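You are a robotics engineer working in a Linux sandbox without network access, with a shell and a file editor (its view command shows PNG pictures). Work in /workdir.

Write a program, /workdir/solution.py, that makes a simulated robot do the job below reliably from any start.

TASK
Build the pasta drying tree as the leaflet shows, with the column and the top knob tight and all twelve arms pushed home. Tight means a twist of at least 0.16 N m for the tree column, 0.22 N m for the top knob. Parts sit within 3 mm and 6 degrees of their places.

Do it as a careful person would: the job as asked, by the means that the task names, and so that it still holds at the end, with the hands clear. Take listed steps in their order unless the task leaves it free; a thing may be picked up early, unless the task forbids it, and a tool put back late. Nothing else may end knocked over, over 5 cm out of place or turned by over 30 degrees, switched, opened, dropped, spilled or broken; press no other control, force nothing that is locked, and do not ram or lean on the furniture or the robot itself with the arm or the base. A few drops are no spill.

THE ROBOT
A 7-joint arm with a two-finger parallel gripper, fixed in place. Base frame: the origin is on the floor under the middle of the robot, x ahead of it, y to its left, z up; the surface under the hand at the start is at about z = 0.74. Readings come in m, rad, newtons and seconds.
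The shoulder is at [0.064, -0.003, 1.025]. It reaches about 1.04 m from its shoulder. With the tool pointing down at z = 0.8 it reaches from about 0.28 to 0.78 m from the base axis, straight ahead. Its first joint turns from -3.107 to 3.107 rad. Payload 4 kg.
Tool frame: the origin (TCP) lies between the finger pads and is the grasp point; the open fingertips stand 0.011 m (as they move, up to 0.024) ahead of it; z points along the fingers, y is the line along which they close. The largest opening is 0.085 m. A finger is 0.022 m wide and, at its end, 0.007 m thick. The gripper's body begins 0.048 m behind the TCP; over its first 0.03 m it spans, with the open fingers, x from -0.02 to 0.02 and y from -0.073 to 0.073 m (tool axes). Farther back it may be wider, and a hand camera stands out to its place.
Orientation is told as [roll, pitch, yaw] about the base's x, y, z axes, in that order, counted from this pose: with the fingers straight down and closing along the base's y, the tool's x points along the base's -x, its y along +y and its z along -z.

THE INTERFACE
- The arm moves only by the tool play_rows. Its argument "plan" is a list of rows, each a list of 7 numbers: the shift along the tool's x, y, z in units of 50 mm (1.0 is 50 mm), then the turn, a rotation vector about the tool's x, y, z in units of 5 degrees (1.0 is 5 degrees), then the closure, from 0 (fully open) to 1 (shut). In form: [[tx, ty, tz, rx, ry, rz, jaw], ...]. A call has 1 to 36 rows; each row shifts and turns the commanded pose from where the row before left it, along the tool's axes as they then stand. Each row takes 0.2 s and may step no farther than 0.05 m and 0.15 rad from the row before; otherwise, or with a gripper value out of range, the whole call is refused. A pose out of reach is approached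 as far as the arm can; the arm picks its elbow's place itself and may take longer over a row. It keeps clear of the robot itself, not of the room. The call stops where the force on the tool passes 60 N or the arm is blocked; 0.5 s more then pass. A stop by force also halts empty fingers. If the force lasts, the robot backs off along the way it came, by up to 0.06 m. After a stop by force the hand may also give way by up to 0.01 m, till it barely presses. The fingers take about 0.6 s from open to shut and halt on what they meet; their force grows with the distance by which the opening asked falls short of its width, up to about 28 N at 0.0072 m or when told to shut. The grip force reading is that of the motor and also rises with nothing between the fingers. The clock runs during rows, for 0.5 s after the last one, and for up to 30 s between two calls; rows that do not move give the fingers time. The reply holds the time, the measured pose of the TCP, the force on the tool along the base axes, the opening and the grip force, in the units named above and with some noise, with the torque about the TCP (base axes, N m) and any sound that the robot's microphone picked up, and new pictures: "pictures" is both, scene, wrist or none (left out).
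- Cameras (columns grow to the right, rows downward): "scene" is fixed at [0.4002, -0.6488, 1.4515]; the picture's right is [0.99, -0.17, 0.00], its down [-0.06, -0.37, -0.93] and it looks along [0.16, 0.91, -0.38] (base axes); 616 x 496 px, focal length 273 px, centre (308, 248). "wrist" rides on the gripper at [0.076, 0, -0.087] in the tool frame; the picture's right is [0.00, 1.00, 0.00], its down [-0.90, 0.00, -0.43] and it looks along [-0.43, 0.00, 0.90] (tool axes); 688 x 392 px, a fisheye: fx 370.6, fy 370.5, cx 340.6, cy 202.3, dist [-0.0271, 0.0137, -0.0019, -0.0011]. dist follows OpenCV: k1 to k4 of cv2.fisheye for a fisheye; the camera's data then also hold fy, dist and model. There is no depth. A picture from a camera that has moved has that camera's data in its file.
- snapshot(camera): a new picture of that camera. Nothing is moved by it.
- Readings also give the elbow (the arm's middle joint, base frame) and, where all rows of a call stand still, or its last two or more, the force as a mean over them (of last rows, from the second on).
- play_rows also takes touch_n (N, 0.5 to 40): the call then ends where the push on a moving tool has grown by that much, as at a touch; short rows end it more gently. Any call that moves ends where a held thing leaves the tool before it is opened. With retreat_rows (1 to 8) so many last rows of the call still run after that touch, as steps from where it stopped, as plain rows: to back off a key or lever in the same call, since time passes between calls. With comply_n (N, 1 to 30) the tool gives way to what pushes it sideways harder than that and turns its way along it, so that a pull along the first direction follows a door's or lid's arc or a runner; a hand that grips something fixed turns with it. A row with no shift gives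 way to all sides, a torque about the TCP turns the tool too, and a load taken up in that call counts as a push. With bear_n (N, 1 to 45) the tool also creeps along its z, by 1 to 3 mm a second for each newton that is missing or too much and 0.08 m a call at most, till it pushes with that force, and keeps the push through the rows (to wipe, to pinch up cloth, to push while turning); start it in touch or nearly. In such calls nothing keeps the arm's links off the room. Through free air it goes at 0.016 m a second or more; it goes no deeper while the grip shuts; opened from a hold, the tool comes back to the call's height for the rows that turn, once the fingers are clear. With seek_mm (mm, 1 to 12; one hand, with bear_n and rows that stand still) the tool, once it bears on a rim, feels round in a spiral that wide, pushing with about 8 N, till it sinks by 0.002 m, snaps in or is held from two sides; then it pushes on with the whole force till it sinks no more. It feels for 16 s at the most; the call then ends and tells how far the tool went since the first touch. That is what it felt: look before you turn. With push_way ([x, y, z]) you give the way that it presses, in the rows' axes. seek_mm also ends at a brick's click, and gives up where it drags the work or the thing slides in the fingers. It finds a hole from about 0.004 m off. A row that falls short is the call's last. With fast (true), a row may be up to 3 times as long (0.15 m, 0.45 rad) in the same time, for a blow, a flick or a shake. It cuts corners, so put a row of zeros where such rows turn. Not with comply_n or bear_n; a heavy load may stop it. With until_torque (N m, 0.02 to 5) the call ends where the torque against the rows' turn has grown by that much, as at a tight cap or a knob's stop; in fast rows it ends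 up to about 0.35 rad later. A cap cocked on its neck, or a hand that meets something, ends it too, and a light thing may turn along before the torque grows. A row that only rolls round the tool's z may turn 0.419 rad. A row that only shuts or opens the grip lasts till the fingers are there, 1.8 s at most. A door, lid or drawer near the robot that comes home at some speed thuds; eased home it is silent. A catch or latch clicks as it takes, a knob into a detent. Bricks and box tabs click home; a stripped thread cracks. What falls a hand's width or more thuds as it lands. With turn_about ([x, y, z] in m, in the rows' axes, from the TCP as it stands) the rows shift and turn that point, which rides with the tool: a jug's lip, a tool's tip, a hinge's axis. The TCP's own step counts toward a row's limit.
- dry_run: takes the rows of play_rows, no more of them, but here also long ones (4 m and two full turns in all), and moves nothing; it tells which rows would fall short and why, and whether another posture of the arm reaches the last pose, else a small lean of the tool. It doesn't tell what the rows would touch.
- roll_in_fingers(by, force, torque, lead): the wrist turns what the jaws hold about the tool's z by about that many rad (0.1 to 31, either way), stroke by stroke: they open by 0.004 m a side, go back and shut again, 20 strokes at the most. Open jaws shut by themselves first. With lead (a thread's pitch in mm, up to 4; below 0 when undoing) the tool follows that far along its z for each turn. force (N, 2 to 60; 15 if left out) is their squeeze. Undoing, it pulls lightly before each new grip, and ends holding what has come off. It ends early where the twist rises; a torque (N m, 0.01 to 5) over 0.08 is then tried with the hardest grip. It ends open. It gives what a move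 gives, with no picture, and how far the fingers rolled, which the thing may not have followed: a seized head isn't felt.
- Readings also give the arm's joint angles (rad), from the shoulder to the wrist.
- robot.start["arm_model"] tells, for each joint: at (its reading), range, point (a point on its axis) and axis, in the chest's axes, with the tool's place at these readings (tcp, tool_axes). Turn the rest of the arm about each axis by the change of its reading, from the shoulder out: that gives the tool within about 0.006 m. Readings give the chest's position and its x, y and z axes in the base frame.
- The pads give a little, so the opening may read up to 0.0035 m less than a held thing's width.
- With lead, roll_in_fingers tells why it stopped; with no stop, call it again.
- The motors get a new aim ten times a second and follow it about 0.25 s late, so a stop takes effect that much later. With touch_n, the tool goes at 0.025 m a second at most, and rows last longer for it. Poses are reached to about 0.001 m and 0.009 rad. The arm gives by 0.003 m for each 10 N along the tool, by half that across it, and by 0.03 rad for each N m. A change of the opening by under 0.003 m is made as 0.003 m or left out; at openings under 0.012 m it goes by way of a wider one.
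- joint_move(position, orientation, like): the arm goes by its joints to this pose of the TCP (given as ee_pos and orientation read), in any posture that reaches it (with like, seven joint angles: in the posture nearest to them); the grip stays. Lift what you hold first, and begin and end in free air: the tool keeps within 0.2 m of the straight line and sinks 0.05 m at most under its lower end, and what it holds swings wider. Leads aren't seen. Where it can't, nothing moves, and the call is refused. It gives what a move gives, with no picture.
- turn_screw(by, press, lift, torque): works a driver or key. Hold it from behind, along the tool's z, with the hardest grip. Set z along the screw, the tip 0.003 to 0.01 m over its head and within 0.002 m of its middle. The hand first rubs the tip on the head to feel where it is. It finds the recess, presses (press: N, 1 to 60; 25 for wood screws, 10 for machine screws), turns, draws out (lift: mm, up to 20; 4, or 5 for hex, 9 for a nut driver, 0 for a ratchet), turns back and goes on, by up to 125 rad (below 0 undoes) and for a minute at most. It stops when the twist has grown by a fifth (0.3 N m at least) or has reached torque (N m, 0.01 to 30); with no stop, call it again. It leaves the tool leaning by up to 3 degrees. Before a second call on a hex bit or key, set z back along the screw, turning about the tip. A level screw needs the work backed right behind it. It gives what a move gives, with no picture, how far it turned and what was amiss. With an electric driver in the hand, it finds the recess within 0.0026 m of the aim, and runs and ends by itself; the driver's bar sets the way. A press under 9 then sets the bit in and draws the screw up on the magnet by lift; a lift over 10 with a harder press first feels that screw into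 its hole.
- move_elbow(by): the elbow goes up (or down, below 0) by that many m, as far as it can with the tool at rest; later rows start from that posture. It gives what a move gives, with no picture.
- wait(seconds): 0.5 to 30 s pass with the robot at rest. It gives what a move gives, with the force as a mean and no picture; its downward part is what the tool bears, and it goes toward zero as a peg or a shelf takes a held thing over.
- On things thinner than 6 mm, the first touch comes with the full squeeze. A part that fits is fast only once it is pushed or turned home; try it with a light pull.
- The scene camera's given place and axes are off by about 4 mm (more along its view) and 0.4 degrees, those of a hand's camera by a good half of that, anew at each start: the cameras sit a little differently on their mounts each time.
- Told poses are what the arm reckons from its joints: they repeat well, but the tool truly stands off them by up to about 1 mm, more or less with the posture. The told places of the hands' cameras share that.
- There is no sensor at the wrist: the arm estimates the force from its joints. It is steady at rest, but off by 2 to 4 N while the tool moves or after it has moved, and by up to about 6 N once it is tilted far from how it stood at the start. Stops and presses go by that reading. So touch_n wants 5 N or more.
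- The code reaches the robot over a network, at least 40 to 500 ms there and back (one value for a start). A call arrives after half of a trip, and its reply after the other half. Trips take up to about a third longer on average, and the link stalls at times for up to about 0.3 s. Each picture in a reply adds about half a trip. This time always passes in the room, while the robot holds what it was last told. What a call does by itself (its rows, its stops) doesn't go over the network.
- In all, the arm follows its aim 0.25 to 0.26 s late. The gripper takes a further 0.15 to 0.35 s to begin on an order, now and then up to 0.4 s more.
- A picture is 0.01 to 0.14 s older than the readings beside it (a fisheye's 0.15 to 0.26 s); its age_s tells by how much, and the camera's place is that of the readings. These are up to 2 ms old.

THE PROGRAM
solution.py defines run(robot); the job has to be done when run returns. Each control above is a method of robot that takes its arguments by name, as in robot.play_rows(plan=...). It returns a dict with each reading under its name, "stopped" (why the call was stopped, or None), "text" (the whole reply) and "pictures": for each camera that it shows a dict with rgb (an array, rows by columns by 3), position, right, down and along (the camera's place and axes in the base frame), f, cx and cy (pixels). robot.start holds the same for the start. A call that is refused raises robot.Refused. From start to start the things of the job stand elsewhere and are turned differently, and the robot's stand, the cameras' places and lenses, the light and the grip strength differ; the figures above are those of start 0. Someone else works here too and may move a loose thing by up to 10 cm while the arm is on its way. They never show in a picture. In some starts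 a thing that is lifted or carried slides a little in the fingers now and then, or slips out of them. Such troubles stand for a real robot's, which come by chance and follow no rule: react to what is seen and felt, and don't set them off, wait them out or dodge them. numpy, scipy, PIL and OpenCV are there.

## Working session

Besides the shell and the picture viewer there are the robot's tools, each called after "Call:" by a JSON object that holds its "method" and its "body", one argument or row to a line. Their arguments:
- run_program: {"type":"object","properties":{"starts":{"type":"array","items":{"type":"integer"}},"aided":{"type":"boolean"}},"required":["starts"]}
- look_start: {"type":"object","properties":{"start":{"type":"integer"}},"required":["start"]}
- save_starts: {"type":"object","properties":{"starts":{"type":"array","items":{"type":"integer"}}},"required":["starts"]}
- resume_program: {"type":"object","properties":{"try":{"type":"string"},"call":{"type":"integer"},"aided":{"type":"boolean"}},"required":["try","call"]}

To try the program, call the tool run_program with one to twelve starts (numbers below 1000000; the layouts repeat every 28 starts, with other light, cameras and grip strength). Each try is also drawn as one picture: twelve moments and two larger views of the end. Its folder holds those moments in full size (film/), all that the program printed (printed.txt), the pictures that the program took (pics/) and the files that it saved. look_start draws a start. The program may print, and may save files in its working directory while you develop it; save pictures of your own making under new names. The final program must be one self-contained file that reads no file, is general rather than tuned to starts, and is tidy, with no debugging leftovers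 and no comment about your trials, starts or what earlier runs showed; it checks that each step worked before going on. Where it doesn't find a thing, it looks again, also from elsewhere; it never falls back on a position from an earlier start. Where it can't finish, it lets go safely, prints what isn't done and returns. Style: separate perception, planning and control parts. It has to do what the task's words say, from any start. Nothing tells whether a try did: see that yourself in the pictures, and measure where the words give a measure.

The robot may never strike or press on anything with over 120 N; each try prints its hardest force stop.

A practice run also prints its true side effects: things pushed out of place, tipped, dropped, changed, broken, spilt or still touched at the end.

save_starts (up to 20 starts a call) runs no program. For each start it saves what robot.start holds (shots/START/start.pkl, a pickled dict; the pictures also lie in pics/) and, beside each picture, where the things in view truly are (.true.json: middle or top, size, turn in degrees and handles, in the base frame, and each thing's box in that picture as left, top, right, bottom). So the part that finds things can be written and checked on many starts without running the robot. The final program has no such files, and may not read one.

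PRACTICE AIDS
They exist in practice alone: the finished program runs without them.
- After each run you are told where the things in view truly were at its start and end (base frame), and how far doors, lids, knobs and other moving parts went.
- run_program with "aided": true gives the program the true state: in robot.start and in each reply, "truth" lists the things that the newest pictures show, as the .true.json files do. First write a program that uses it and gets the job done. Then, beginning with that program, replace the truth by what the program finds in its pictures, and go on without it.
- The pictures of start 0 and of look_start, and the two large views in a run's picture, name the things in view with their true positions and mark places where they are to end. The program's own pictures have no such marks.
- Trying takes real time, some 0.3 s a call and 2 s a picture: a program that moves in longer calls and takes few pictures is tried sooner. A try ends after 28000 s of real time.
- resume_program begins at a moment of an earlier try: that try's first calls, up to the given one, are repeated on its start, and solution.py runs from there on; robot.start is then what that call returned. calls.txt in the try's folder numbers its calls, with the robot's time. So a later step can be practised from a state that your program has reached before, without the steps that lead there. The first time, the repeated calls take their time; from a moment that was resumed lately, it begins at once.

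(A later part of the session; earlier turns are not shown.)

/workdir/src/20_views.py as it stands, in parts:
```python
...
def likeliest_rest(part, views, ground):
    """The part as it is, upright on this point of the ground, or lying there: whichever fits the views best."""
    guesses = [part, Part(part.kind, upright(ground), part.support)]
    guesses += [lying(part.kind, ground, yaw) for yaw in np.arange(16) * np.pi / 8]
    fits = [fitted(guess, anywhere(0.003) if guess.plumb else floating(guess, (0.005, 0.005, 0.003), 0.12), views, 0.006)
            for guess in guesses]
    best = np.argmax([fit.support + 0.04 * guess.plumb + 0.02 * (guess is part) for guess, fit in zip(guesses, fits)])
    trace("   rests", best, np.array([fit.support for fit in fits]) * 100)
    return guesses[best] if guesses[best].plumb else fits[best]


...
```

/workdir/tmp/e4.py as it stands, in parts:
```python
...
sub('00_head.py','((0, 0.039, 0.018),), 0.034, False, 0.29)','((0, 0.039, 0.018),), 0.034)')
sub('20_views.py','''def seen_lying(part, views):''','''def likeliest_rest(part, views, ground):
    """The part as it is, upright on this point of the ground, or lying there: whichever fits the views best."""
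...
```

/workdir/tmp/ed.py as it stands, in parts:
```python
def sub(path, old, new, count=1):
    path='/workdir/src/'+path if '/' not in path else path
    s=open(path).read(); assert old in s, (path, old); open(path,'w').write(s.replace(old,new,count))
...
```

```bash
cd /workdir && cat src/40*.py src/60*.py
```

```text
# ======================================================================================
# Planning: kinematics, clearances, paths
# ======================================================================================

def finger_spheres(opening):
    """Rows of (x, y, z, radius) in the tool frame that fill the two finger pads."""
    tip, inner = fingertip_reach(opening), opening / 2
    one = [(x, inner + 0.0035, tip - s, 0.0035)
           for s in (0.0035, 0.010, 0.017, 0.024, 0.031) for x in (-0.0078, 0.0, 0.0078)]
    one += [(x, inner + 0.008, tip - s, 0.005) for s in (0.020, 0.030) for x in (-0.005, 0.005)]
    return np.array(one + [(x, -y, z, r) for x, y, z, r in one])


def body_spheres(opening):
    """The same for the finger links, the gripper's body, the cameras and the wrist."""
    tip, inner = fingertip_reach(opening), opening / 2
    one = [(x, inner + 0.008, tip - 0.045, 0.009) for x in (-0.011, 0.011)]
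    one += [(x, inner + 0.023, tip - 0.051, 0.009) for x in (-0.006, 0.006)]
    one += [(0, 0.027, -0.066, 0.02), (0, 0.044 + inner / 4, -0.066, 0.02), (0.06, 0.025, -0.14, 0.025)]
    middle = [(0, 0, -0.068, 0.02), (-0.044, 0, -0.088, 0.016), (-0.044, 0, -0.106, 0.016),
              (0.080, 0, -0.094, 0.024), (0.05, 0, -0.11, 0.014), (0, 0, -0.31, 0.055)]
    middle += [(0, 0, -z, 0.04) for z in (0.115, 0.145, 0.18, 0.22, 0.26)]
    return np.array(one + [(x, -y, z, r) for x, y, z, r in one] + middle)


def hand_spheres(opening):
    return np.vstack([finger_spheres(opening), body_spheres(opening)])


def carried(poses, spheres):
    return poses.p[..., None, :] + spheres[:, :3] @ np.swapaxes(poses.R, -1, -2)


def clearance(pts, radii, obstacles):
    """For each set of spheres the smallest gap to the obstacles; gaps over 5 cm are not told apart."""
    gap = np.full(len(pts), 0.05)
    centres = pts.mean(1)
    spans = (np.linalg.norm(pts - centres[:, None], axis=-1) + radii).max(1)
    for shape in obstacles:
        near = shape.distance(centres) - spans < gap
        if near.any():
            gap[near] = np.minimum(gap[near], (shape.distance(pts[near]) - radii).min(-1))
    return gap


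class Kinematics:
    """The arm with its elbow as high as the robot's mast lets it be.

    A posture is the bearing of the wrist, the pitch of the upper arm before it swings aside, and joints 4 to 7.
    """

    LOW = np.array([-2.9, -0.6, 0.16, -2.4, 0.35, -2.95])
    HIGH = np.array([2.9, 1.7, 2.47, 2.4, 2.0, 2.95])
    LINK_RADIUS, ELBOW_PLAY, MAX_SWING = 0.055, 0.04, 0.95
    MAST = Box(upright((-0.055, 0.169, 1.1)), np.array([0.028, 0.028, 0.5]))
    HEAD = Box(upright((-0.02, 0.18, 1.53)), np.array([0.07, 0.06, 0.065]))
    UPPER_ROOM, FORE_ROOM = 0.06, 0.1       # how far from the mast's axis the links pass

    def __init__(self, start):
        model = start["arm_model"]
        point = np.array(model["point"])
        chest, axes = np.array(start["chest position"]), np.array(start["chest axes"])
        self.shoulder = chest + np.array([point[0, 0], point[0, 1], point[1, 2]]) @ axes
        self.upper = np.linalg.norm(point[3] - point[1])
        self.fore = np.linalg.norm(point[5] - point[3])
        self.hand = np.linalg.norm(np.array(model["tcp"]) - point[5])

    def rise(self, q4):
        """The angle between the upper arm and the line from shoulder to wrist."""
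        return np.arctan2(self.fore * np.sin(q4), self.upper + self.fore * np.cos(q4))

    def swing(self, q):
        """How far the elbow swings to the right, about the line to the wrist, for both links to pass the mast."""
        swing = np.zeros(q.shape[:-1])
        if np.all(q[..., 0] < np.pi / 2):
            return swing
        rise = self.rise(q[..., 2])
        line = about(2, q[..., 0]) @ about(1, q[..., 1] + rise)
        along, radius = self.upper * np.cos(rise), self.upper * np.sin(rise) + 1e-6
        wrist = self.shoulder + (along + self.fore * np.cos(q[..., 2] - rise))[..., None] * line[..., 2]
        for end, side, room in ((self.shoulder, -1, self.UPPER_ROOM), (wrist, 1, self.FORE_ROOM)):
            graze = np.arcsin(np.minimum(room / level_distance(self.MAST.pose.p, end), 1))
            normal = heading(bearing(self.MAST.pose.p - end) + side * (graze + np.pi / 2))
            x, y, z = (dot(normal, line[..., i]) for i in range(3))
            share = (dot(normal, end - self.shoulder) - along * z) / (radius * np.hypot(x, y))
            needed = np.arctan2(-y, -x) - np.arccos(np.clip(share, -1, 1)) + np.maximum(share - 1, 0)
            swing = np.maximum(swing, needed * (side * z > 0) * (q[..., 0] > np.pi / 2))
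        return swing

    def link_axes(self, q):
        """The axes of the upper arm and of the forearm."""
        rise = self.rise(q[..., 2])
        upper = about(2, q[..., 0]) @ about(1, q[..., 1] + rise) @ about(2, self.swing(q)) @ about(1, -rise)
        return upper, upper @ about(1, q[..., 2])

    def inverse(self, poses):
        d = poses.p - self.hand * poses.R[..., 2] - self.shoulder
        out = np.hypot(d[..., 0], d[..., 1])
        bend = (out ** 2 + d[..., 2] ** 2 - self.upper ** 2 - self.fore ** 2) / (2 * self.upper * self.fore)
        q4 = np.arccos(np.clip(bend, -1, 1))
        q = np.stack([bearing(d), np.arctan2(out, d[..., 2]) - self.rise(q4), q4], -1)
        m = np.swapaxes(self.link_axes(q)[1], -1, -2) @ poses.R @ about(2, np.pi)
        q5 = -np.arctan2(m[..., 1, 2], m[..., 0, 2])
        q6 = np.arccos(np.clip(m[..., 2, 2], -1, 1))
        q7 = -np.arctan2(m[..., 2, 1], -m[..., 2, 0])
        return np.concatenate([q, np.stack([q5, q6, q7], -1)], -1)

    def forward(self, q):
        """Elbow, wrist and tool pose."""
        upper, fore = self.link_axes(q)
        R = fore @ about(2, -q[..., 3]) @ about(1, q[..., 4]) @ about(2, np.pi - q[..., 5])
        elbow = self.shoulder + self.upper * upper[..., 2]
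        wrist = elbow + self.fore * fore[..., 2]
        return elbow, wrist, Pose(wrist + self.hand * R[..., 2], R)

    def margin(self, q):
        """How far the posture is from the nearest end of a working range."""
        return np.minimum(np.minimum(q - self.LOW, self.HIGH - q).min(-1), (self.MAX_SWING - self.swing(q)) / 2)

    def link_clearance(self, q, obstacles):
        elbow, wrist, _ = self.forward(q)
        fore, upper = np.arange(6) / 6, np.array([0.15, 0.3, 0.45])
        pts = [elbow + t * (wrist - elbow) for t in fore] + [elbow + t * (self.shoulder - elbow) for t in upper]
        return clearance(np.stack(pts, -2), self.LINK_RADIUS + self.ELBOW_PLAY * (1 - np.r_[fore, upper]), obstacles)

    def gaps(self, q, spheres, obstacles):
        """The least room between the arm with these spheres on its tool, the obstacles and itself."""
        elbow, _, poses = self.forward(q)
        pts, upper = carried(poses, spheres), (elbow - self.shoulder)[:, None]
        along = np.clip(dot(pts - self.shoulder, upper) / self.upper ** 2, 0, 1)
        own = np.linalg.norm(pts - self.shoulder - along[..., None] * upper, axis=-1) - spheres[:, 3] - self.LINK_RADIUS
        return np.min([own.min(1), clearance(pts, spheres[:, 3], obstacles + [self.MAST, self.HEAD]),
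                       self.link_clearance(q, obstacles), 0.2 * (self.MAX_SWING - self.swing(q))], 0)

    def bearing_of(self, point):
        return bearing(np.asarray(point) - self.shoulder)

    def range_of(self, point):
        return level_distance(point, self.shoulder)


class RoadMap:
    """Finds a path between two postures that is straight in joint space from corner to corner."""

    MARGINS = ((0.02, 0.2), (0.008, 0.04))      # the room wanted, and how fast it has to grow from the ends
    EFFORT = np.array([1.6, 1.6, 1.2, 1.0, 1.0, 1.0])
    MAX_CHECKS = 500

    def __init__(self, kinematics, q_from, q_to, spheres, obstacles):
        self.kin, self.spheres, self.obstacles = kinematics, spheres, obstacles
        self.nodes = np.array([q_from, q_to])
        self.end_gaps = self.kin.gaps(self.nodes, spheres, obstacles)
        self.end_places = carried(self.kin.forward(self.nodes)[2], spheres[::8])
        self.edges = {}

    def legs(self):
        """Dense stacks of tool poses from corner to corner, or None."""
        chain = [0, 1]
        if not self.clear(0, 1, 0):
            self.nodes = np.vstack([self.nodes, self.candidates()])
            chain = self.search(0) or self.search(1)
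        return chain and [self.kin.forward(self.between(a, b, 0.01))[2] for a, b in zip(chain, chain[1:])]

    def candidates(self):
        """Postures beside both ends, and ones above the direct way that are drawn in or upright."""
        ends, found = self.nodes[:2], []
        poses = self.kin.forward(ends)[2]
        for way, distance in itertools.product(itertools.product((-1, 0, 1), (-1, 0, 1), (-1, 0)), (0.04, 0.11)):
            for rise in (0, distance):
                found.append(self.postures(poses.shifted(distance * poses.R @ unit(way) + rise * UP), ends))
        line = np.linspace(*ends, 5)
        poses = self.kin.forward(line)[2]
        righting = turn_matrix(unit(np.cross(poses.axis, -UP)) * np.arccos(np.clip(-poses.axis[:, 2:], -1, 1)))
        for rise, inward, R in itertools.product(
                (0.03, 0.08, 0.15, 0.23, 0.32, 0.42), (0.0, 0.08, 0.17, 0.28, -0.08), (poses.R, righting @ poses.R)):
            found.append(self.postures(Pose(poses.p + rise * UP - inward * heading(line[:, 0]), R), line))
        q = np.vstack(found)
        q = np.vstack([q, q + np.random.default_rng(0).normal(0, (0.25, 0.15, 0.15, 0.3, 0.3, 0.8), q.shape)])
        return q[self.kin.margin(q) >= 0]

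    def postures(self, poses, like):
        q = self.kin.inverse(poses)
        q[:, 5] = np.clip(like[:, 5] + wrap(q[:, 5] - like[:, 5]), self.kin.LOW[5], self.kin.HIGH[5])
        return q

    def free(self, q):
        """For each of the margins, which of the postures keep it."""
        places = carried(self.kin.forward(q)[2], self.spheres[::8])
        travel = np.linalg.norm(places[:, None] - self.end_places, axis=-1).mean(-1)
        gaps = self.kin.gaps(q, self.spheres, self.obstacles)
        return [gaps >= np.minimum(room, (self.end_gaps - 0.001 + growth * travel).min(1))
                for room, growth in self.MARGINS]

    def between(self, a, b, step):
        one, other = self.nodes[[a, b]]
        return np.linspace(one, other, int(np.abs(other - one).max() / step) + 2)

    def clear(self, a, b, tier):
        edge = min(a, b), max(a, b)
        if edge not in self.edges:
            self.edges[edge] = [free.all() for free in self.free(self.between(a, b, 0.035))]
        return self.edges[edge][tier]

    def search(self, tier):
        """Grows a tree of nodes from each end, short detours first, until the two meet."""
        cost = np.linalg.norm((self.nodes[:, None] - self.nodes) * self.EFFORT, axis=-1)
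        free, trees = self.free(self.nodes)[tier], ({0: None}, {1: None})
        order = [node for node in np.argsort(cost[0] + cost[1]) if free[node] and node > 1]
        limit = len(self.edges) + self.MAX_CHECKS
        for node in [1] + order[:30] + order[::7] + order:
            for end, tree in enumerate(trees):
                if node not in tree:
                    near = sorted(tree, key=lambda other: cost[node, other])[:2] + [end]
                    tree.update(itertools.islice(((node, other) for other in near if self.clear(node, other, tier)), 1))
            if node in trees[0] and node in trees[1]:
                return self.shortened(self.branch(trees[0], node)[::-1] + self.branch(trees[1], node)[1:], tier)
            if len(self.edges) > limit:
                break
        return None

    @staticmethod
    def branch(tree, node):
        chain = [node]
        while tree[chain[-1]] is not None:
            chain.append(tree[chain[-1]])
        return chain

    def shortened(self, chain, tier):
        kept = chain[:1]
        while kept[-1] != chain[-1]:
            kept.append(next(node for node in chain[::-1] if self.clear(kept[-1], node, tier)))
        return kept


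# ======================================================================================
# Control: rows for the arm and the fingers
# ======================================================================================

class Arm:
    """Turns poses and paths into rows, and keeps the latest readings and what is in the hand."""

    SHIFT_UNIT, TURN_UNIT, MAX_ROWS = 0.05, np.radians(5), 36

    def __init__(self, robot):
        self.robot = robot
        self.kin = Kinematics(robot.start)
        self.closure, self.held = 0.0, None
        self.read(robot.start)
        self.aim = self.pose

    def read(self, reply):
        self.reply = reply
        self.pose = Pose(np.array(reply["ee_pos"]),
                         Rotation.from_euler("xyz", reply["orientation"]).as_matrix() @ TOOL_DOWN)
        self.opening = reply["width"]
        self.force = np.array(reply.get("mean force", reply["force"]))

    def call(self, control, **arguments):
        try:
            self.read(getattr(self.robot, control)(**arguments))
        except self.robot.Refused as refusal:
            raise Trouble(f"the robot refused {control}: {refusal}") from refusal
        return self.reply["stopped"]

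    def posture(self):
        """The elbow-up posture for the present pose, on the winding that the wrist really has."""
        q = self.kin.inverse(self.pose)
        roll = self.reply["joint angles"][6]
        q[5] = roll + wrap(q[5] - roll)
        return q

    def load(self):
        return self.held.part(self.pose)

    def spheres(self, opening=None):
        """Spheres round the hand, opened to this width if that is wider, and round what it holds."""
        hand = hand_spheres(max(self.opening, opening or 0.0))
        return np.vstack([hand, self.held.spheres()]) if self.held else hand

    def grips(self, kind):
        """Whether the fingers are as far apart as a part of this kind is wide."""
        return -0.005 < self.opening - kind.grip_width < 0.0022

    def play(self, poses, **options):
        """Steps the commanded pose through the poses; returns why it stopped early, or None."""
        poses = self.line(self.aim, poses[0], 0.049, 0.148) + poses[1:]
        for first in range(0, len(poses), self.MAX_ROWS):
            aims = [self.aim, *poses[first:first + self.MAX_ROWS]]
            rows = [np.r_[one.local(other.p) / self.SHIFT_UNIT, turn_vector(one.R.T @ other.R) / self.TURN_UNIT,
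                          self.closure].tolist() for one, other in itertools.pairwise(aims)]
            stop = self.call("play_rows", plan=rows, **options)
            shift, turn = aims[-1].gap(self.pose)
            stop = stop or (FELL_SHORT if shift > 0.015 or turn > 0.05 else None)
            self.aim = self.pose if stop else aims[-1]
            if self.held and (self.opening < 0.004 or "left the tool" in (stop or "")):
                kind, self.held = self.held.kind, None
                raise Lost(f"the {kind.name} has left the fingers")
            if stop:
                return stop
        return None

    def line(self, start, goal, step=0.04, turn=0.13):
        """Poses along the straight line, at most one step apart."""
        shift, angle = start.gap(goal)
        count = int(max(1, np.ceil(shift / step), np.ceil(angle / turn)))
        return [start.towards(goal, (i + 1) / count) for i in range(count)]

    def push(self, goal, step=0.003, **options):
        """Goes straight towards a goal at which something may be in the way."""
        return self.play(self.line(self.aim, goal, step) + [goal], **options)

    def move(self, goal, step=0.02):
        """Goes straight to a goal through free air."""
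        if stop := self.play(self.line(self.aim, goal, step) + [goal]):
            raise Trouble(f"a straight move was stopped: {stop}")
        self.settle()

    def settle(self):
        """In free air, takes the measured pose as a hint of where the commanded one really is."""
        self.aim = self.aim.towards(self.pose, 0.6)

    def travel(self, goal, obstacles, opening=None):
        """Goes to the goal round the obstacles; empty fingers take on the opening on the way."""
        q_goal = self.kin.inverse(goal)
        if self.kin.margin(q_goal) < -0.06:
            raise NoWay("a pose is out of reach")
        spheres = self.spheres(None if self.held else opening)
        for _ in range(3):
            self.keep_elbow_up()
            legs = RoadMap(self.kin, self.posture(), q_goal, spheres, obstacles).legs()
            if legs is None:
                raise NoWay("there is no clear path to a pose")
            if opening is not None and not self.held:
                self.closure = self.closure_for(opening)
            stop = self.follow(self.paced(legs, goal), obstacles)
            if stop not in (None, FELL_SHORT):
                raise Trouble(f"the arm was stopped on its way: {stop}")
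            if self.pose.gap(goal)[0] < 0.008 and stop is None:
                return
        raise NoWay("the arm fell short of a pose")

    def follow(self, poses, obstacles):
        """Plays a path; where the arm's links pass near something, in short stretches with the elbow kept up."""
        postures = self.kin.inverse(stack(poses))
        tight = self.kin.link_clearance(postures, obstacles).min() < 0.045
        for stretch in np.array_split(np.arange(len(poses)), -(-len(poses) // 7) if tight else 1):
            if stop := self.play([poses[i] for i in stretch]):
                return stop
            self.settle()
            self.keep_elbow_up(self.kin.ELBOW_PLAY if tight else 0.08)
        return None

    def paced(self, legs, goal):
        """Row poses along dense legs, with a rest at each corner and at half speed where the elbow passes the mast."""
        poses = []
        for leg in legs:
            shifts = np.linalg.norm(np.diff(leg.p, axis=0), axis=1) / 0.04
            turns = np.linalg.norm(turn_vector(leg.R[1:] @ np.swapaxes(leg.R[:-1], 1, 2)), axis=1) / 0.13
            by_mast = self.kin.swing(self.kin.inverse(leg[1:])) > 0.1
            effort = np.r_[0, np.cumsum(np.maximum(shifts, turns) * (1 + by_mast))]
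            for mark in np.linspace(0, effort[-1], int(np.ceil(effort[-1])) + 1)[1:]:
                index = np.interp(mark, effort, np.arange(len(effort)))
                low = min(int(index), len(effort) - 2)
                pose = leg[low].towards(leg[low + 1], index - low)
                poses += self.line(poses[-1] if poses else self.aim, pose, 0.049, 0.148)
            poses += poses[-1:]
        return poses[:-1] + self.line(poses[-1] if poses else self.aim, goal) + [goal]

    def keep_elbow_up(self, slack=0.08):
        """Paths are planned for the elbow at its highest, but it drifts aside as the arm moves."""
        if np.linalg.norm(self.kin.forward(self.posture())[0] - self.reply["elbow"]) > slack:
            self.call("move_elbow", by=0.3)
            self.settle()

    @staticmethod
    def closure_for(opening):
        return float(np.clip(1 - opening / MAX_OPENING, 0, 1))

    def grip(self, opening):
        self.closure = self.closure_for(opening)
        self.play([self.aim])

    def roll(self, angle, pitch):
        """Rolls what is between the fingers clockwise down a thread; returns how far, and whether it stopped."""
        stop = self.call("roll_in_fingers", by=angle, force=20, torque=0.1, lead=1000 * pitch)
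        self.aim, self.closure = self.pose, self.closure_for(self.opening)
        return self.reply["fingers rolled"], bool(stop)

    def picture(self):
        """A picture of the hand camera, taken once the arm is at rest."""
        self.play([self.aim], pictures="wrist")
        return self.reply["pictures"]["wrist"]
```

```bash
cd /workdir && cat src/50*.py; cat exp/trace.py; cat tmp/mkresume.py; cat tmp/t_k3.py
```

```text
# ======================================================================================
# Planning: grasps
# ======================================================================================

def grasp(kind, lean, out, level, camera_high=False):
    """The tool's pose in a part's frame, with the wrist leaning from the part's z towards its x.

    The middle of the fingertips stands at x = out and z = level.
    """
    axes = tool_axes(0.0, lean) @ about(2, np.pi * camera_high)
    return holding(fingertip_reach(kind.grip_width) * UP, (out, 0, level), axes)


def arm_grasps():
    """Grasps across an arm; the best are near its middle and let the hand camera see its tip."""
    for tilt, level, bite, high in itertools.product(
            (-0.6, -0.45, -0.3, -0.2, -0.1, 0.0, 0.15, 0.3, 0.45, 0.6), (0.08, 0.095, 0.11, 0.125, 0.145),
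            (0.0045, 0.009), (True, False)):
        pose = grasp(ARM, np.pi / 2 + tilt, PAD_WIDTH / 2 * abs(np.sin(tilt)) - bite, level, high)
        to_tip = pose.inverse().p - CAMERA_PLACE
        blind = not 0 < np.arctan2(-to_tip[0], to_tip[2]) < CAMERA_REACH
        yield pose, 0.8 * abs(tilt + 0.2) + 4 * (level - 0.08) + 0.5 * blind + 0.1 * (not high) + 0.05 * (bite < 0.005)


def column_grasps():
    for lean, level in itertools.product((0.7, 0.85, 1.05, 1.3), (0.055, 0.07)):
        yield grasp(COLUMN, lean, -0.009, level), 0.3 * abs(lean - 0.85) + 3 * abs(level - 0.07)


def knob_grasps():
    for lean, high in itertools.product((0.0, 0.25, 0.5, 0.8, 1.1), (False, True)):
        level = KNOB_CENTRE - 0.012 * np.cos(lean) + 0.003 * np.sin(lean)
        yield grasp(KNOB, lean, -0.008 * np.sin(lean), level, high), 0.5 * lean + 0.05 * high


def ring_grasps(kind):
    """Grasps of a hub or spacer; leaning ones keep the gripper's body off the rod."""
    for lean, depth, high in itertools.product((0.0, 0.35, 0.65, 0.8, 0.95), (0.009, 0.004), (False, True)):
        pose = grasp(kind, lean, -depth * np.sin(lean), 0.004 + PAD_WIDTH / 2 * np.sin(lean), high)
        yield pose, 0.5 * abs(lean - 0.8) + 0.1 * (depth < 0.005) + 0.3 * high


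@functools.cache
def grasp_choices(kind):
    """A stack of grasps for this kind of part, and how much each is disliked."""
    makers = {ARM: arm_grasps, COLUMN: column_grasps, KNOB: knob_grasps}
    poses, costs = zip(*(makers[kind]() if kind in makers else ring_grasps(kind)))
    grasps, body = stack(poses), body_spheres(kind.grip_width)
    free = clearance(carried(grasps, body), body[:, 3], [Part(kind, upright(np.zeros(3)))]) > 0.002
    return grasps[free], np.array(costs)[free]


def open_width(kind, swivel=0.0):
    """The opening with which the fingers come up to a part, which may lie askew between them."""
    return kind.grip_width + (0.014 if kind is ARM else 0.022) + 0.03 * abs(swivel)


def swivelled(tools, angle):
    """The tool poses turned about the vertical through the shut fingertips."""
    turn, tip = about(2, angle), fingertip_reach(ARM.grip_width) * tools.axis
    return Pose(tools.p + tip - tip @ turn.T, turn @ tools.R)


def turned_frames(pose, rolls):
    """The pose turned about its z: all round if it stands, else by the rolls from x up."""
    if abs(pose.axis[2]) > 0.7:
        return pose @ spin(np.radians(np.arange(0, 360, 15)))
    return Pose(pose.p, axes_along(pose.axis)) @ spin(np.pi + np.array(rolls))


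@dataclass
class Target:
    """A place for a part: its pose there, and the straight way in as the shift back out."""
    pose: Pose
    way_out: np.ndarray
    keyed: bool = False     # only quarter turns about its z are alike


@dataclass
class Pick:
    part: Part
    frame: Pose             # the part's pose once it is held, turned or reversed so that the grasp applies
    grasp: Pose
    opening: float
    score: float

    @property
    def tool(self):
        return self.frame @ self.grasp

    def spun(self, turn):
        """The same pick with the part's frame turned about its z."""
        return replace(self, frame=self.frame @ spin(turn), grasp=spin(-turn) @ self.grasp)


@dataclass
class Held:
    """A part in the hand, with the tool's pose in its frame."""
    kind: Kind
    grasp: Pose

    def part(self, tool):
        return Part(self.kind, tool @ self.grasp.inverse())

    def spheres(self):
        return self.part(upright(np.zeros(3))).spheres()


class GraspPlanner:
    """Rates tool poses: an ease of 1 is comfortable, one of 0 or less is not possible."""

    BACK_OFF, LIFT, RETREAT, GOOD_PICK = 0.08, 0.06, 0.05, 1.3
    PICK_ROLLS = (0, -0.1, 0.1, -0.2, 0.2, -0.4, 0.4)
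    PLACE_ROLLS = (0, -0.25, 0.25, -0.5, 0.5, -0.8, 0.8)
    SWIVELS = (-0.3, 0.3, -0.6, 0.6)

    def __init__(self, kinematics, scene):
        self.kin, self.scene = kinematics, scene

    def ease(self, stations, without=()):
        """The least ease over the stations, which are pairs of a stack of poses and an opening."""
        shape = stations[0][0].p.shape[:-1]
        flat = [Pose(poses.p.reshape(-1, 3), np.broadcast_to(poses.R, shape + (3, 3)).reshape(-1, 3, 3))
                for poses, _ in stations]
        postures = [self.kin.inverse(poses) for poses in flat]
        ease = np.minimum(1, np.min([self.kin.margin(q) for q in postures], 0) / 0.25)
        ease[np.ptp([q[:, 5] for q in postures], axis=0) > np.pi] = -1
        grounds, uprights = self.scene.grounds(), self.scene.uprights(*without)
        for poses, q, (_, opening) in zip(flat, postures, stations):
            alive = np.flatnonzero(ease > 0)
            if len(alive):
                fingers = finger_spheres(opening)
                pts = carried(poses[alive], fingers)
                ease[alive] = np.min([
                    ease[alive],
                    (clearance(pts, fingers[:, 3], grounds) - 0.0005) / 0.001,
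                    (clearance(pts, fingers[:, 3], uprights) - 0.001) / 0.005,
                    (self.kin.gaps(q[alive], body_spheres(opening), grounds + uprights) - 0.003) / 0.012], 0)
        return ease.reshape(shape)

    def pick_ease(self, part, poses, swivel=0.0):
        wide, shut = open_width(part.kind, swivel), part.kind.grip_width
        return self.ease([(poses, shut), (poses, wide), (poses.advanced(-0.03), wide),
                          (poses.advanced(-self.BACK_OFF), wide), (poses.shifted(self.LIFT * UP), shut)], [part])

    def place_ease(self, kind, target, poses):
        wide, shut = open_width(kind), kind.grip_width
        ease = self.ease([(poses, wide), (poses.shifted(target.way_out), shut),
                          (poses.shifted(target.way_out / 2), shut), (poses.advanced(-self.RETREAT), wide)])
        spheres = Part(kind, target.pose.shifted(target.way_out)).spheres()
        room = clearance(spheres[None, :, :3], spheres[:, 3], self.scene.fixtures())[0]
        return np.minimum(ease, (room - 0.003) / 0.02)

    def placing_table(self, kind, targets, among=slice(None)):
        """For each grasp the ease of the best target; a keyed part may turn out to have any yaw."""
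        grasps, best = grasp_choices(kind)[0][among], []
        for target in targets:
            ease = self.place_ease(kind, target, turned_frames(target.pose, self.PLACE_ROLLS)[None] @ grasps[:, None])
            best.append(ease.reshape(len(ease), 4, -1).max(1).min(1) if target.keyed else ease.max(1))
        return np.max(best, 0)

    @staticmethod
    def pick_frames(part, rolls):
        """All the poses of a loose part that are alike."""
        ends = [part.pose] + ([part.reversed()] if part.kind.reversible and not part.standing else [])
        return stack([frame for end in ends for frame in turned_frames(end, rolls)])

    def best_pick(self, part, placing, posture):
        """The best pick of the part, given the ease of placing it with each grasp; or None.

        An arm that cannot be taken as it lies is taken askew, so that the closing fingers swivel it.
        """
        pick = self.swivelling_pick(part, placing, posture, 0.0)
        if pick or part.kind is not ARM:
            return pick
        picks = [self.swivelling_pick(part, placing, posture, swivel) for swivel in self.SWIVELS]
        return max(filter(None, picks), key=lambda pick: pick.score, default=None)

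    def swivelling_pick(self, part, placing, posture, swivel):
        square = np.abs(grasp_choices(part.kind)[0].axis[:, 2]) < 0.22     # else the fingers ride over it
        useful = np.flatnonzero((placing > 0) & (square | (swivel == 0)))
        if not len(useful):
            return None
        grasps, costs = (values[useful, None] for values in grasp_choices(part.kind))
        straight = self.pick_frames(part, self.PICK_ROLLS)[None] @ grasps
        poses = swivelled(straight, swivel)
        ease, later, roll = self.pick_ease(part, poses, swivel), placing[useful, None], self.kin.inverse(poses)[..., 5]
        for angle in (swivel / 2, swivel) if swivel else ():
            ease[self.room(part, swivelled(straight, angle) @ grasps.inverse()) < 0] = -1
        score = np.minimum(ease, later) + 0.3 * (ease + later) - costs - 1.5 * abs(swivel)
        score -= 0.01 * np.abs(roll - posture[5]) + 0.5 * np.abs(poses.R[..., 2, 1])
        best = np.unravel_index(np.argmax(np.where(ease > 0, score, -np.inf)), score.shape)
        if ease[best] <= 0:
            return None
        hold = grasps[best[0], 0]
        return Pick(part, poses[best] @ hold.inverse(), hold, open_width(part.kind, swivel), float(score[best]))

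    def room(self, part, frames):
        """How much room the loose part would have in these poses."""
        spheres = Part(part.kind, upright(np.zeros(3))).spheres()
        pts = carried(frames, spheres).reshape(-1, len(spheres), 3) + 0.002 * UP
        room = clearance(pts, spheres[:, 3], self.scene.obstacles(part)[1:] + [self.scene.near_edge()])
        return room.reshape(frames.p.shape[:-1])

    def any_pick(self, part):
        """The best pick of the part, whatever is to be done with it; or None."""
        return self.best_pick(part, np.ones(len(grasp_choices(part.kind)[1])), np.zeros(6))

    def cornered(self, part):
        """Whether the part could not be picked up even if all other loose parts were gone."""
        return GraspPlanner(self.kin, replace(self.scene, loose=[])).any_pick(part) is None

    def next_pick(self, kind, placing, posture):
        """The pick to do next: an easy one of a part that was seen well; the tree's surroundings first."""
        def appeal(part):
            from_tree = level_distance(part.middle, self.scene.base.middle)
            return 2 * min(self.scene.trust(part), 0.6) - 3 * min(from_tree, 0.36) - 3 * self.covered(part)

        best, best_merit = None, -np.inf
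        for part in sorted(self.scene.of_kind(kind), key=appeal, reverse=True):
            if appeal(part) + self.GOOD_PICK <= best_merit:
                break
            pick = self.best_pick(part, placing, posture)
            if pick and (merit := appeal(part) + min(pick.score, self.GOOD_PICK)) > best_merit:
                best, best_merit = pick, merit
        return best

    def covered(self, part):
        """Whether another loose part lies across this one."""
        spheres = part.spheres()
        others = [other for other in self.scene.loose if other is not part and other.middle[2] > part.middle[2]]
        return clearance(spheres[None, :, :3] + 0.012 * UP, spheres[:, 3], others)[0] < -0.003

    def placings(self, held, targets, posture):
        """Pairs of a target and the pose in which the held part can be brought there, best first."""
        options = []
        for target in targets:
            quarters = target.pose @ spin(np.arange(4) * np.pi / 2)
            frames = quarters if target.keyed else turned_frames(target.pose, self.PLACE_ROLLS)
            poses = frames @ held.grasp
            ease = self.place_ease(held.kind, target, poses)
            score = ease - 0.02 * np.abs(self.kin.inverse(poses)[:, 5] - posture[5]) - 0.6 * (1 + poses.axis[:, 2])
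            options += [(score[i], target, frames[i]) for i in np.flatnonzero(ease > 0)]
        return [option[1:] for option in sorted(options, key=lambda option: -option[0])]

    def mounted_grip(self, part, grasps, costs, posture, turn=0.0):
        """The best frame and grasp for taking hold of a mounted part and turning it by this angle."""
        frames, holds = turned_frames(part.pose, self.PLACE_ROLLS)[None], grasps[:, None]
        stations = [((frames @ spin(angle) @ holds).advanced(back), open_width(part.kind))
                    for angle in {0.0, turn / 2, turn} for back in (0, -self.RETREAT)]
        ease, poses = self.ease(stations, [part]), frames @ holds
        score = ease - 0.03 * np.abs(self.kin.inverse(poses)[..., 5] - posture[5]) - np.array(costs)[:, None]
        score -= 0.0 if part.standing else 0.5 * np.abs(self.PLACE_ROLLS)
        hold, frame = np.unravel_index(np.argmax(np.where(ease > 0, score, -np.inf)), ease.shape)
        if ease[hold, frame] <= 0:
            raise NoWay(f"there is no room to take hold of the {part.kind.name}")
        return frames[0, frame], grasps[hold]

    def free_places(self, kind, near, on_side=False):
        """Targets a little above the bare table for putting a part aside, the nearest to a point first."""
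        table, options = self.scene.table, []
        grid = np.meshgrid(*(np.arange(0.06 - h, h - 0.05, 0.03) for h in table.half[:2]), [SET_DOWN_GAP])
        spots = table.pose.world(np.stack(grid, -1).reshape(-1, 3))
        spots = spots[np.abs(self.kin.range_of(spots) - 0.5) < 0.2]
        obstacles = self.scene.uprights() + self.scene.racks + [self.scene.near_edge()]
        rests = [Part(kind, upright(np.zeros(3)))]
        if on_side or kind is ARM:
            rests = [lying(kind, np.zeros(3), yaw) for yaw in np.arange(8) * np.pi / 4]
        for rest in rests:
            spheres = rest.spheres()
            pts = spots[:, None] + spheres[:, :3]
            room = np.minimum(clearance(pts, spheres[:, 3], obstacles), self.scene.base.distance(pts).min(1) - 0.1)
            options += [(level_distance(spot, near) - 12 * gap, Target(rest.pose.shifted(spot), self.LIFT * UP))
                        for spot, gap in zip(spots[room > 0.015], room[room > 0.015])]
        options.sort(key=lambda option: option[0])
        return [target for _, target in options[:30:3] + options[30::max(1, len(options) // 20)]]

    def best_viewpoints(self, poses, costs, spheres, posture):
        """Those of the poses at which there is room for the hand with these spheres, best first."""
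        q = self.kin.inverse(poses)
        gaps = self.kin.gaps(q, spheres, self.scene.obstacles())
        ease = np.minimum(self.kin.margin(q) / 0.15, (gaps - 0.012) / 0.02)
        order = np.argsort(costs - np.minimum(ease, 1) + 0.03 * np.abs(q[:, 5] - posture[5]))
        return [poses[i] for i in order if ease[i] > 0]

    def first_hub_yaw(self):
        """The yaw of the bottom hub at which the hardest of the twelve arms is easiest to fit."""
        costs = grasp_choices(ARM)[1]
        among = np.flatnonzero(costs < 1.3)[::2]

        def quality(hole):
            ease = self.placing_table(ARM, [hole_target(hole)], among)
            return np.max(np.where(ease > 0, ease - costs[among], -3))

        def merit(yaw):
            seats = [upright(self.scene.on_axis(stack_height(i)), yaw + i * HUB_STAGGER) for i in range(3)]
            qualities = [quality(hole) for seat in seats for hole in hole_poses(seat)]
            return min(qualities) + np.mean(qualities)

        return max(np.radians(np.arange(0, 90, 10)), key=merit)


@dataclass
class Push:
    """The fingertips meet a part at this point and go on this way by the length."""
    point: np.ndarray
    way: np.ndarray
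    length: float

    def outcome(self, part, share=1.0):
        return replace(part, pose=part.pose.shifted(share * self.length * self.way))


class ShovePlanner:
    """Plans how the shut fingers push a part over the ground, out of a corner or into reach."""

    RUN_UP, LIFT = 0.007, 0.05

    def __init__(self, planner, part):
        self.planner, self.part = planner, part
        marks = np.arange(-0.006, 0.0061, 0.001)
        nudges = np.array(list(itertools.product(marks, marks, [0.0])))
        room = np.minimum(planner.room(part, stack([part.pose.shifted(nudge) for nudge in nudges])), 0)
        best = np.argmax(room - 0.2 * np.linalg.norm(nudges, axis=1))
        self.nudge, self.least_room = nudges[best], room[best] - 0.001

    def pushes(self):
        """Pushes on the side of the part and, if it lies, longer ones on its ends."""
        part, kind = self.part, self.part.kind
        for eighth in range(0, 8, 1 if part.standing else 2):
            way = heading(bearing(part.pose.R[:, 0 if part.standing else 2]) + eighth * np.pi / 4)
            on_end = not part.standing and eighth % 4 == 0
            reach = kind.length / 2 * part.pose.axis * (1 - eighth / 2) if on_end else kind.radius * way
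            for length in (0.03, 0.06, 0.09, 0.12, 0.16, 0.21)[:None if on_end else 3]:
                yield Push(part.middle - reach, way, length)

    def passable(self, push):
        """Whether the part gets no deeper into anything; nudge takes it out of what it leans on."""
        poses = stack([push.outcome(self.part, share).pose.shifted(self.nudge) for share in np.linspace(0.1, 1, 10)])
        return self.planner.room(self.part, poses).min() > self.least_room

    def worth(self, push):
        """How easy the part is to pick up afterwards, less the length of the push."""
        scene, moved = self.planner.scene, push.outcome(self.part)
        after = replace(scene, loose=[part for part in scene.loose if part is not self.part])
        pick = GraspPlanner(self.planner.kin, after).any_pick(moved)
        return (min(pick.score, 0.8) if pick else -3 * self.planner.kin.range_of(moved.middle)) - 2 * push.length

    def touching(self, push):
        """Tool poses in which the shut fingertips touch the part, and their costs; flat and centred is best."""
        part, point, way, poses, costs = self.part, push.point, push.way, [], []
        fingers, side = finger_spheres(0.0), np.cross(UP, way)
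        ground = part.pose.p[2] if part.standing else max(TABLE_Z, point[2] - part.kind.radius)
        for lean, eighth, quarter in itertools.product((0.0, 0.25, 0.5, 0.8, 1.1), range(2, 7), range(4)):
            R = tool_axes(bearing(way) + eighth * np.pi / 4, lean) @ about(2, quarter * np.pi / 2)
            pts = fingers[:, :3] @ R.T
            tip = pts[pts[:, 2] < pts[:, 2].min() + 0.006]
            place = at_height(point - ((tip @ way).max() + 0.0035) * way, ground + 0.006 - tip[:, 2].min())
            left, right = (tip @ side).max() + 0.001, (tip @ side).min() - 0.001
            poses += [Pose(place - aside * side, R) for aside in ((left + right) / 2, left, right)]
            costs += [0.1 * lean + 0.8 * (eighth % 2) + edge for edge in (0.0, 0.4, 0.4)]
        return stack(poses), np.array(costs)

    def plan(self):
        """The best push, and the tool's poses above its start, at its start, at the touch and at its end."""
        for push in sorted(filter(self.passable, self.pushes()), key=self.worth, reverse=True):
            onward = np.outer([self.RUN_UP + 0.003, *[push.length / 4] * 4, -0.004], push.way)
            steps = np.cumsum([self.LIFT * UP - self.RUN_UP * push.way, -self.LIFT * UP, *onward, self.LIFT * UP], 0)
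            poses, costs = self.touching(push)
            ease = self.planner.ease([(poses.shifted(self.nudge + step), 0.0) for step in steps], [self.part])
            if ease.max() > 0:
                best = poses[np.argmax(np.where(ease > 0, ease - costs, -np.inf))]
                return push, [best.shifted(step) for step in steps[[0, 1, 2, 6]]]
        raise Lost(f"the {self.part.kind.name} lies where it can neither be picked up nor pushed away")


def hole_target(hole):
    return Target(hole, 0.03 * hole.axis)


def aimed_at(point, side, slant, distance, down, across=0.0):
    """The tool pose whose camera sees the point from this side, so far off the vertical and from so far.

    The line of sight lies by the angles down and across off the tool's z.
    """
    ray = about(1, -down) @ about(0, -across) @ UP
    lean = np.arccos(min(np.cos(slant) / np.cos(across), 0.9999)) - down
    return holding(CAMERA_PLACE + distance * ray, point, tool_axes(side - bearing(-tool_axes(0.0, lean) @ ray), lean))


def search_offsets(first, second, count):
    """Shifts by whole multiples of two steps, from the middle outwards."""
    cells = sorted(itertools.product(range(-3, 4), repeat=2), key=lambda cell: (np.hypot(cell[0], 1.2 * cell[1]), cell))
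    return [a * first + b * second for a, b in cells[:count]]




import os, pickle, io, sys, time as _time
np.set_printoptions(precision=4, suppress=True, linewidth=250)
_S = dict(robot=None, calls=0, time=0, truth=None, job=None, cpu=0.0, last=None)
class _P(pickle.Pickler):
    def persistent_id(s, o):
        if isinstance(o, type) and globals().get(o.__name__) is o and o.__module__ == Pose.__module__: return ('c', o.__name__)
        if isinstance(o, Kind) and globals().get(o.name.upper()) is o: return ('c', o.name.upper())
def _state():
    j = _S['job']
    if j is None: return None
    b = io.BytesIO(); e = j.eyes
    _P(b).dump(dict(scene=e.scene, camera=e.camera, kin=e.kin, bearings=e.bearings, held=e.arm.held, aim=e.arm.aim, closure=e.arm.closure, left=len(j.left), sweeps=e.sweeps))
    return b.getvalue()
def trace(*a):
    def f(v):
        if isinstance(v, (float, np.floating)): return f"{v:.2f}"
        if isinstance(v, np.ndarray): return str(np.round(v, 4 if np.abs(v).max() < 1.3 and a[0] in ('refit', 'tree', 'rolled') else 1))
        return str(v)[:600]
    with open('trace.txt', 'a') as o: o.write(f"[{_S['calls']} {_S['time']:.0f}s c{_S['cpu']:.0f}] " + ' '.join(map(f, a)) + '\n')
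    if a[0] in ('STEP', 'TROUBLE'):
        with open('states.pkl', 'ab') as o: pickle.dump((_S['calls'], str(a[1]), _state()), o)
class _Spy:
    def __init__(s, r): s.r = r; s.start = r.start; s.Refused = r.Refused
    def __getattr__(s, n):
        def call(**k):
            before = _state() if k.get('pictures') else None
            if _S['last'] is not None: _S['cpu'] += _time.process_time() - _S['last']
            r = getattr(s.r, n)(**k); _S['calls'] += 1; _S['time'] = r['time']
            if r.get('truth'): _S.setdefault('recent', []).append(r['truth'])
            odd = [l.split(';')[0] for l in r['text'].split('\n') if l.split(':')[0] not in ('time','ee_pos','orientation','force','ft_torque','width','grip_force','joint angles','elbow','chest position','chest axes','truth','mean force','joints allow a turn about the tool\'s z of') and not l.startswith('picture') and l.strip() and not (n == 'roll_in_fingers' and l.split(':')[0] in ('fingers rolled', 'strokes')) and not (n == 'move_elbow' and l.startswith('out of reach')) and 'torque grew' not in l and 'changed by as much' not in l]
            if odd: trace('   !', n, ' | '.join(odd))
            with open('calls.pkl', 'ab') as o:
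                pickle.dump(dict(n=n, i=_S['calls'], k={a: b for a, b in k.items() if a != 'plan'}, rows=len(k.get('plan', ())), r={a: b for a, b in r.items() if a != 'pictures'}, state=before, pic={a: b for a, b in r['pictures']['wrist'].items() if a != 'rgb'} if r.get('pictures') else None), o)
            _S['last'] = _time.process_time()
            return r
        return call
_init = Job.__init__
def _new(self, robot):
    st = None
    if '_RESUME' in globals():
        import base64, zlib
        class _U(pickle.Unpickler):
            def persistent_load(s, pid): return globals()[pid[1]]
        st = _U(io.BytesIO(zlib.decompress(base64.b64decode(_RESUME)))).load()
        Kinematics.__init__ = lambda k, start: k.__dict__.update(st['kin'].__dict__)
    _init(self, robot); _S['job'] = self
    if st:
        self.scene.__dict__.update(st['scene'].__dict__)
        self.eyes.camera, self.eyes.bearings, self.eyes.sweeps = st['camera'], st['bearings'], st['sweeps']
        self.arm.held, self.arm.aim, self.arm.closure = st['held'], st['aim'], st['closure']
        self.left = self.left[-st['left']:][:_STEPS]; _S['calls'] = _CALL
Job.__init__ = _new
_run = run
def run(robot):
    _run(_Spy(robot))
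import sys,pickle,glob,base64,zlib
d=sorted(glob.glob(f'/workdir/runs/{sys.argv[1]}*'))[0]; call=int(sys.argv[2]); out=[]
with open(d+'/states.pkl','rb') as h:
    try:
        while True: out.append(pickle.load(h))
    except EOFError: pass
c,name,b=[o for o in out if o[0]==call][0]
print('resume at',c,name,file=sys.stderr)
print(f"\n_RESUME={base64.b64encode(zlib.compress(b))!r}\n_CALL={call}\n_STEPS={int(sys.argv[3]) if len(sys.argv)>3 else 99}\n")
from rundbg import *
import re,time
r=Run('056_start25')
st=r.state(212); sc=st['scene']; k=sc.of_kind(KNOB)[0]; k.kind=KNOB
sc0=replace(sc,loose=[])
vs=[r.view(i) for i in (191,193,195,197,199,201,203,205)]
for p in Finder(vs,sc0).all_of(KNOB,1): print('found',p.middle,p.pose.axis,p.support)
print([round(p.support,2) for p in Finder(vs,sc0).standing(KNOB)])
for calls in ((212,214),(214,),(212,)):
    for g in (k,Part(KNOB,upright(sc.ground(k.middle)),0.9)):
        f=likeliest_rest(g,[r.view(i) for i in calls],sc.ground(g.core().mean(0))); print(calls,f.pose.axis,f.middle,f.support)
f=seen_lying(likeliest_rest(k,[r.view(212),r.view(214)],sc.ground(k.middle)),[r.view(212),r.view(214)])
sc.loose[sc.loose.index(k)]=f
pl=GraspPlanner(st['kin'],sc); rest=stack_height(0)+ROD.length-FREE_DROP
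t=Target(upright(sc.on_axis(rest)),0.0335*UP); pt=pl.placing_table(KNOB,[t]); print(pt)
p=pl.best_pick(f,pt,np.zeros(6)); print(p and (p.score,np.arccos(-p.grasp.axis[2]),p.tool.axis))
for name in ('047_start14','047_start15','051_start16','051_start17','053_start18','053_start19','054_start20','054_start21','055_start22','055_start23','056_start24','056_start25'):
    r=Run(name)
    for l in open(r.dir+'/trace.txt'):
        m=re.match(r'\[(\d+) .*\] refit knob',l)
        if m:
            i=int(m[1]); sc=r.state(i)['scene']; k=sc.of_kind(KNOB)[0]; print(name,i,end=' '); likeliest_rest(k,[r.view(i)],sc.ground(k.middle))
```

```bash
cd /workdir/tmp && cp -r ../src src_057 && python3 - <<'E'
from ed import *
sub('../src/20_views.py' if False else '20_views.py', "fit.support + 0.04 * guess.plumb + 0.02", "fit.support + 0.12 * guess.plumb + 0.02")
E
cat ed.py; cd .. && ./build.sh && cd tmp && timeout 500 python3 t_k3.py 2>&1 | tail -50
```

```text
def sub(path, old, new, count=1):
    path='/workdir/src/'+path if '/' not in path else path
    s=open(path).read(); assert old in s, (path, old); open(path,'w').write(s.replace(old,new,count))
def between(path, a, b, new):
    path='/workdir/src/'+path if '/' not in path else path
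    s=open(path).read(); i=s.index(a); j=s.index(b,i) if b else len(s); open(path,'w').write(s[:i]+new+s[j:])
found [0.521  0.0474 0.7554] [0.4921 0.8652 0.0964] 0.843764063457795
[0.69]
   rests 5 [83.2526 49.9045 62.738  90.9597 96.5529 96.5532 95.3019 68.7526 60.9534 60.5339 55.8053 53.7255 59.0812 58.5281 59.3648 56.1696 59.1106 55.2876]
(212, 214) [0.4516 0.8913 0.0403] [0.5211 0.047  0.7575] 0.965531556825649
   rests 5 [49.9045 49.9045 62.738  90.9597 96.5529 96.5532 95.3019 68.7526 60.9534 60.5339 55.8053 53.7255 59.0812 58.5281 59.3648 56.1696 59.1106 55.2876]
(212, 214) [0.4516 0.8913 0.0403] [0.5211 0.047  0.7575] 0.965531556825649
   rests 5 [84.7056 54.4319 57.8913 83.4017 98.0906 98.566  95.758  71.629  61.9017 61.6651 56.9902 50.7984 58.1415 58.6575 45.9135 54.5728 57.2368 57.7323]
(214,) [0.4642 0.8839 0.0578] [0.5204 0.0464 0.7562] 0.9856600031227107
   rests 5 [54.4319 54.4319 57.8913 83.4017 98.0906 98.566  95.758  71.629  61.9017 61.6651 56.9902 50.7984 58.1415 58.6575 45.9135 54.5728 57.2368 57.7323]
(214,) [0.4642 0.8839 0.0578] [0.5204 0.0464 0.7562] 0.9856600031227106
   rests 5 [83.5962 53.6115 57.0705 66.5074 95.1725 95.7976 94.846  60.3699 63.1385 61.9143 54.8763 51.0905 61.4795 60.5451 60.3173 34.2562 53.8817 48.9886]
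(212,) [0.4135 0.91   0.0319] [0.521  0.0463 0.7566] 0.9579757877259649
   rests 5 [53.6115 53.6115 57.0705 66.5074 95.1725 95.7976 94.846  60.3699 63.1385 61.9143 54.8763 51.0905 61.4795 60.5451 60.3173 34.2562 53.8817 48.9886]
(212,) [0.4135 0.91   0.0319] [0.521  0.0463 0.7566] 0.9579757877259649
   rests 5 [83.2526 49.9045 62.738  90.9597 96.5529 96.5532 95.3019 68.7526 60.9534 60.5339 55.8053 53.7255 59.0812 58.5281 59.3648 56.1696 59.1106 55.2876]
[1. 1. 1. 1. 1. 1. 1. 1. 1. 1.]
(1.1735463305601042, np.float64(0.8), array([-0.3021, -0.5916, -0.7475]))
047_start14 188    rests 0 [90.7081 90.7081 63.5416 70.2614 69.0755 75.2253 85.3158 69.0892 67.3328 69.2883 64.5587 68.6563 69.1802 73.5789 86.949  72.4406 67.6454 66.385 ]
047_start15 247    rests 0 [95.3031 95.3031 63.1381 67.2623 67.7544 92.7493 87.9752 64.9633 67.0598 64.0726 62.3908 68.6303 70.804  80.3005 78.2054 65.4564 63.6158 62.8323]
051_start16 166    rests 0 [92.1407 92.1407 75.2638 76.4221 73.7904 73.9796 71.8711 70.802  69.5662 72.973  72.2862 70.8507 70.2903 71.3595 69.4617 69.4195 70.5364 74.3216]
051_start17 387    rests 0 [91.3236 91.3236 77.1266 83.3913 64.5365 67.3124 65.1378 61.4877 64.5199 66.9334 76.6558 93.2268 61.4432 63.4646 64.6153 62.4257 64.6999 64.1086]
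053_start18 178    rests 0 [97.7422 97.7422 71.674  68.8703 66.5682 69.4444 71.0574 69.1683 70.5882 71.416  70.8333 69.0723 71.3803 72.6433 74.3117 76.7496 74.7268 74.0994]
053_start19 242    rests 0 [95.1236 95.1236 70.046  70.9585 69.4444 71.9034 73.6842 69.2589 71.6037 71.0526 68.097  70.8866 71.0526 75.3247 73.6842 75.3247 75.0785 72.3114]
053_start19 270    rests 0 [95.4414 95.4414 74.7263 72.5993 70.6878 67.0967 70.5416 70.4466 72.3684 69.5558 71.8101 70.5948 69.3329 70.2622 70.5636 74.4813 74.9147 75.3247]
054_start20 233    rests 0 [93.6311 93.6311 72.8754 70.5122 71.5138 72.2199 70.2439 69.9538 71.2418 73.2177 71.5044 69.7962 69.0059 64.3338 69.6815 73.663  73.644  75.6693]
054_start21 194    rests 0 [99.4635 99.4635 62.3793 88.7024 76.8052 61.1274 68.1389 62.7425 63.6251 65.0125 71.4806 96.2518 92.4834 62.9807 59.972  53.9637 63.745  55.3781]
054_start21 225    rests 0 [97.156  97.156  75.3425 75.641  71.8015 74.903  71.9218 69.9901 69.7368 72.0792 69.9378 70.8333 70.5882 72.6577 69.4444 70.3875 68.5275 75.    ]
055_start22 194    rests 0 [93.0917 93.0917 67.4975 73.3497 74.0826 74.7122 74.2256 73.9146 68.9874 71.6216 71.5256 71.1106 71.1904 68.9794 72.3684 69.7368 69.4444 68.8176]
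055_start23 281    rests 0 [94.339  94.339  74.0595 71.4158 64.9576 67.8497 70.3239 70.617  70.599  69.6664 68.7948 71.1067 69.0772 63.8251 67.1329 70.6642 73.9708 72.9287]
056_start24 238    rests 0 [94.6887 94.6887 72.0271 70.8953 69.4444 71.7717 70.8351 71.1847 69.9883 71.0526 70.2703 69.4444 70.1834 73.6368 75.2856 75.8151 75.     75.641 ]
056_start25 184    rests 0 [94.7193 94.7193 74.7857 73.3926 74.359  71.8252 68.7764 69.1248 69.394  71.0526 71.8841 70.5882 69.1158 71.6067 69.4547 70.8245 68.2225 67.6507]
056_start25 214    rests 5 [84.7056 54.4319 57.8913 83.4017 98.0906 98.566  95.758  71.629  61.9017 61.6651 56.9902 50.7984 58.1415 58.6575 45.9135 54.5728 57.2368 57.7323]
```

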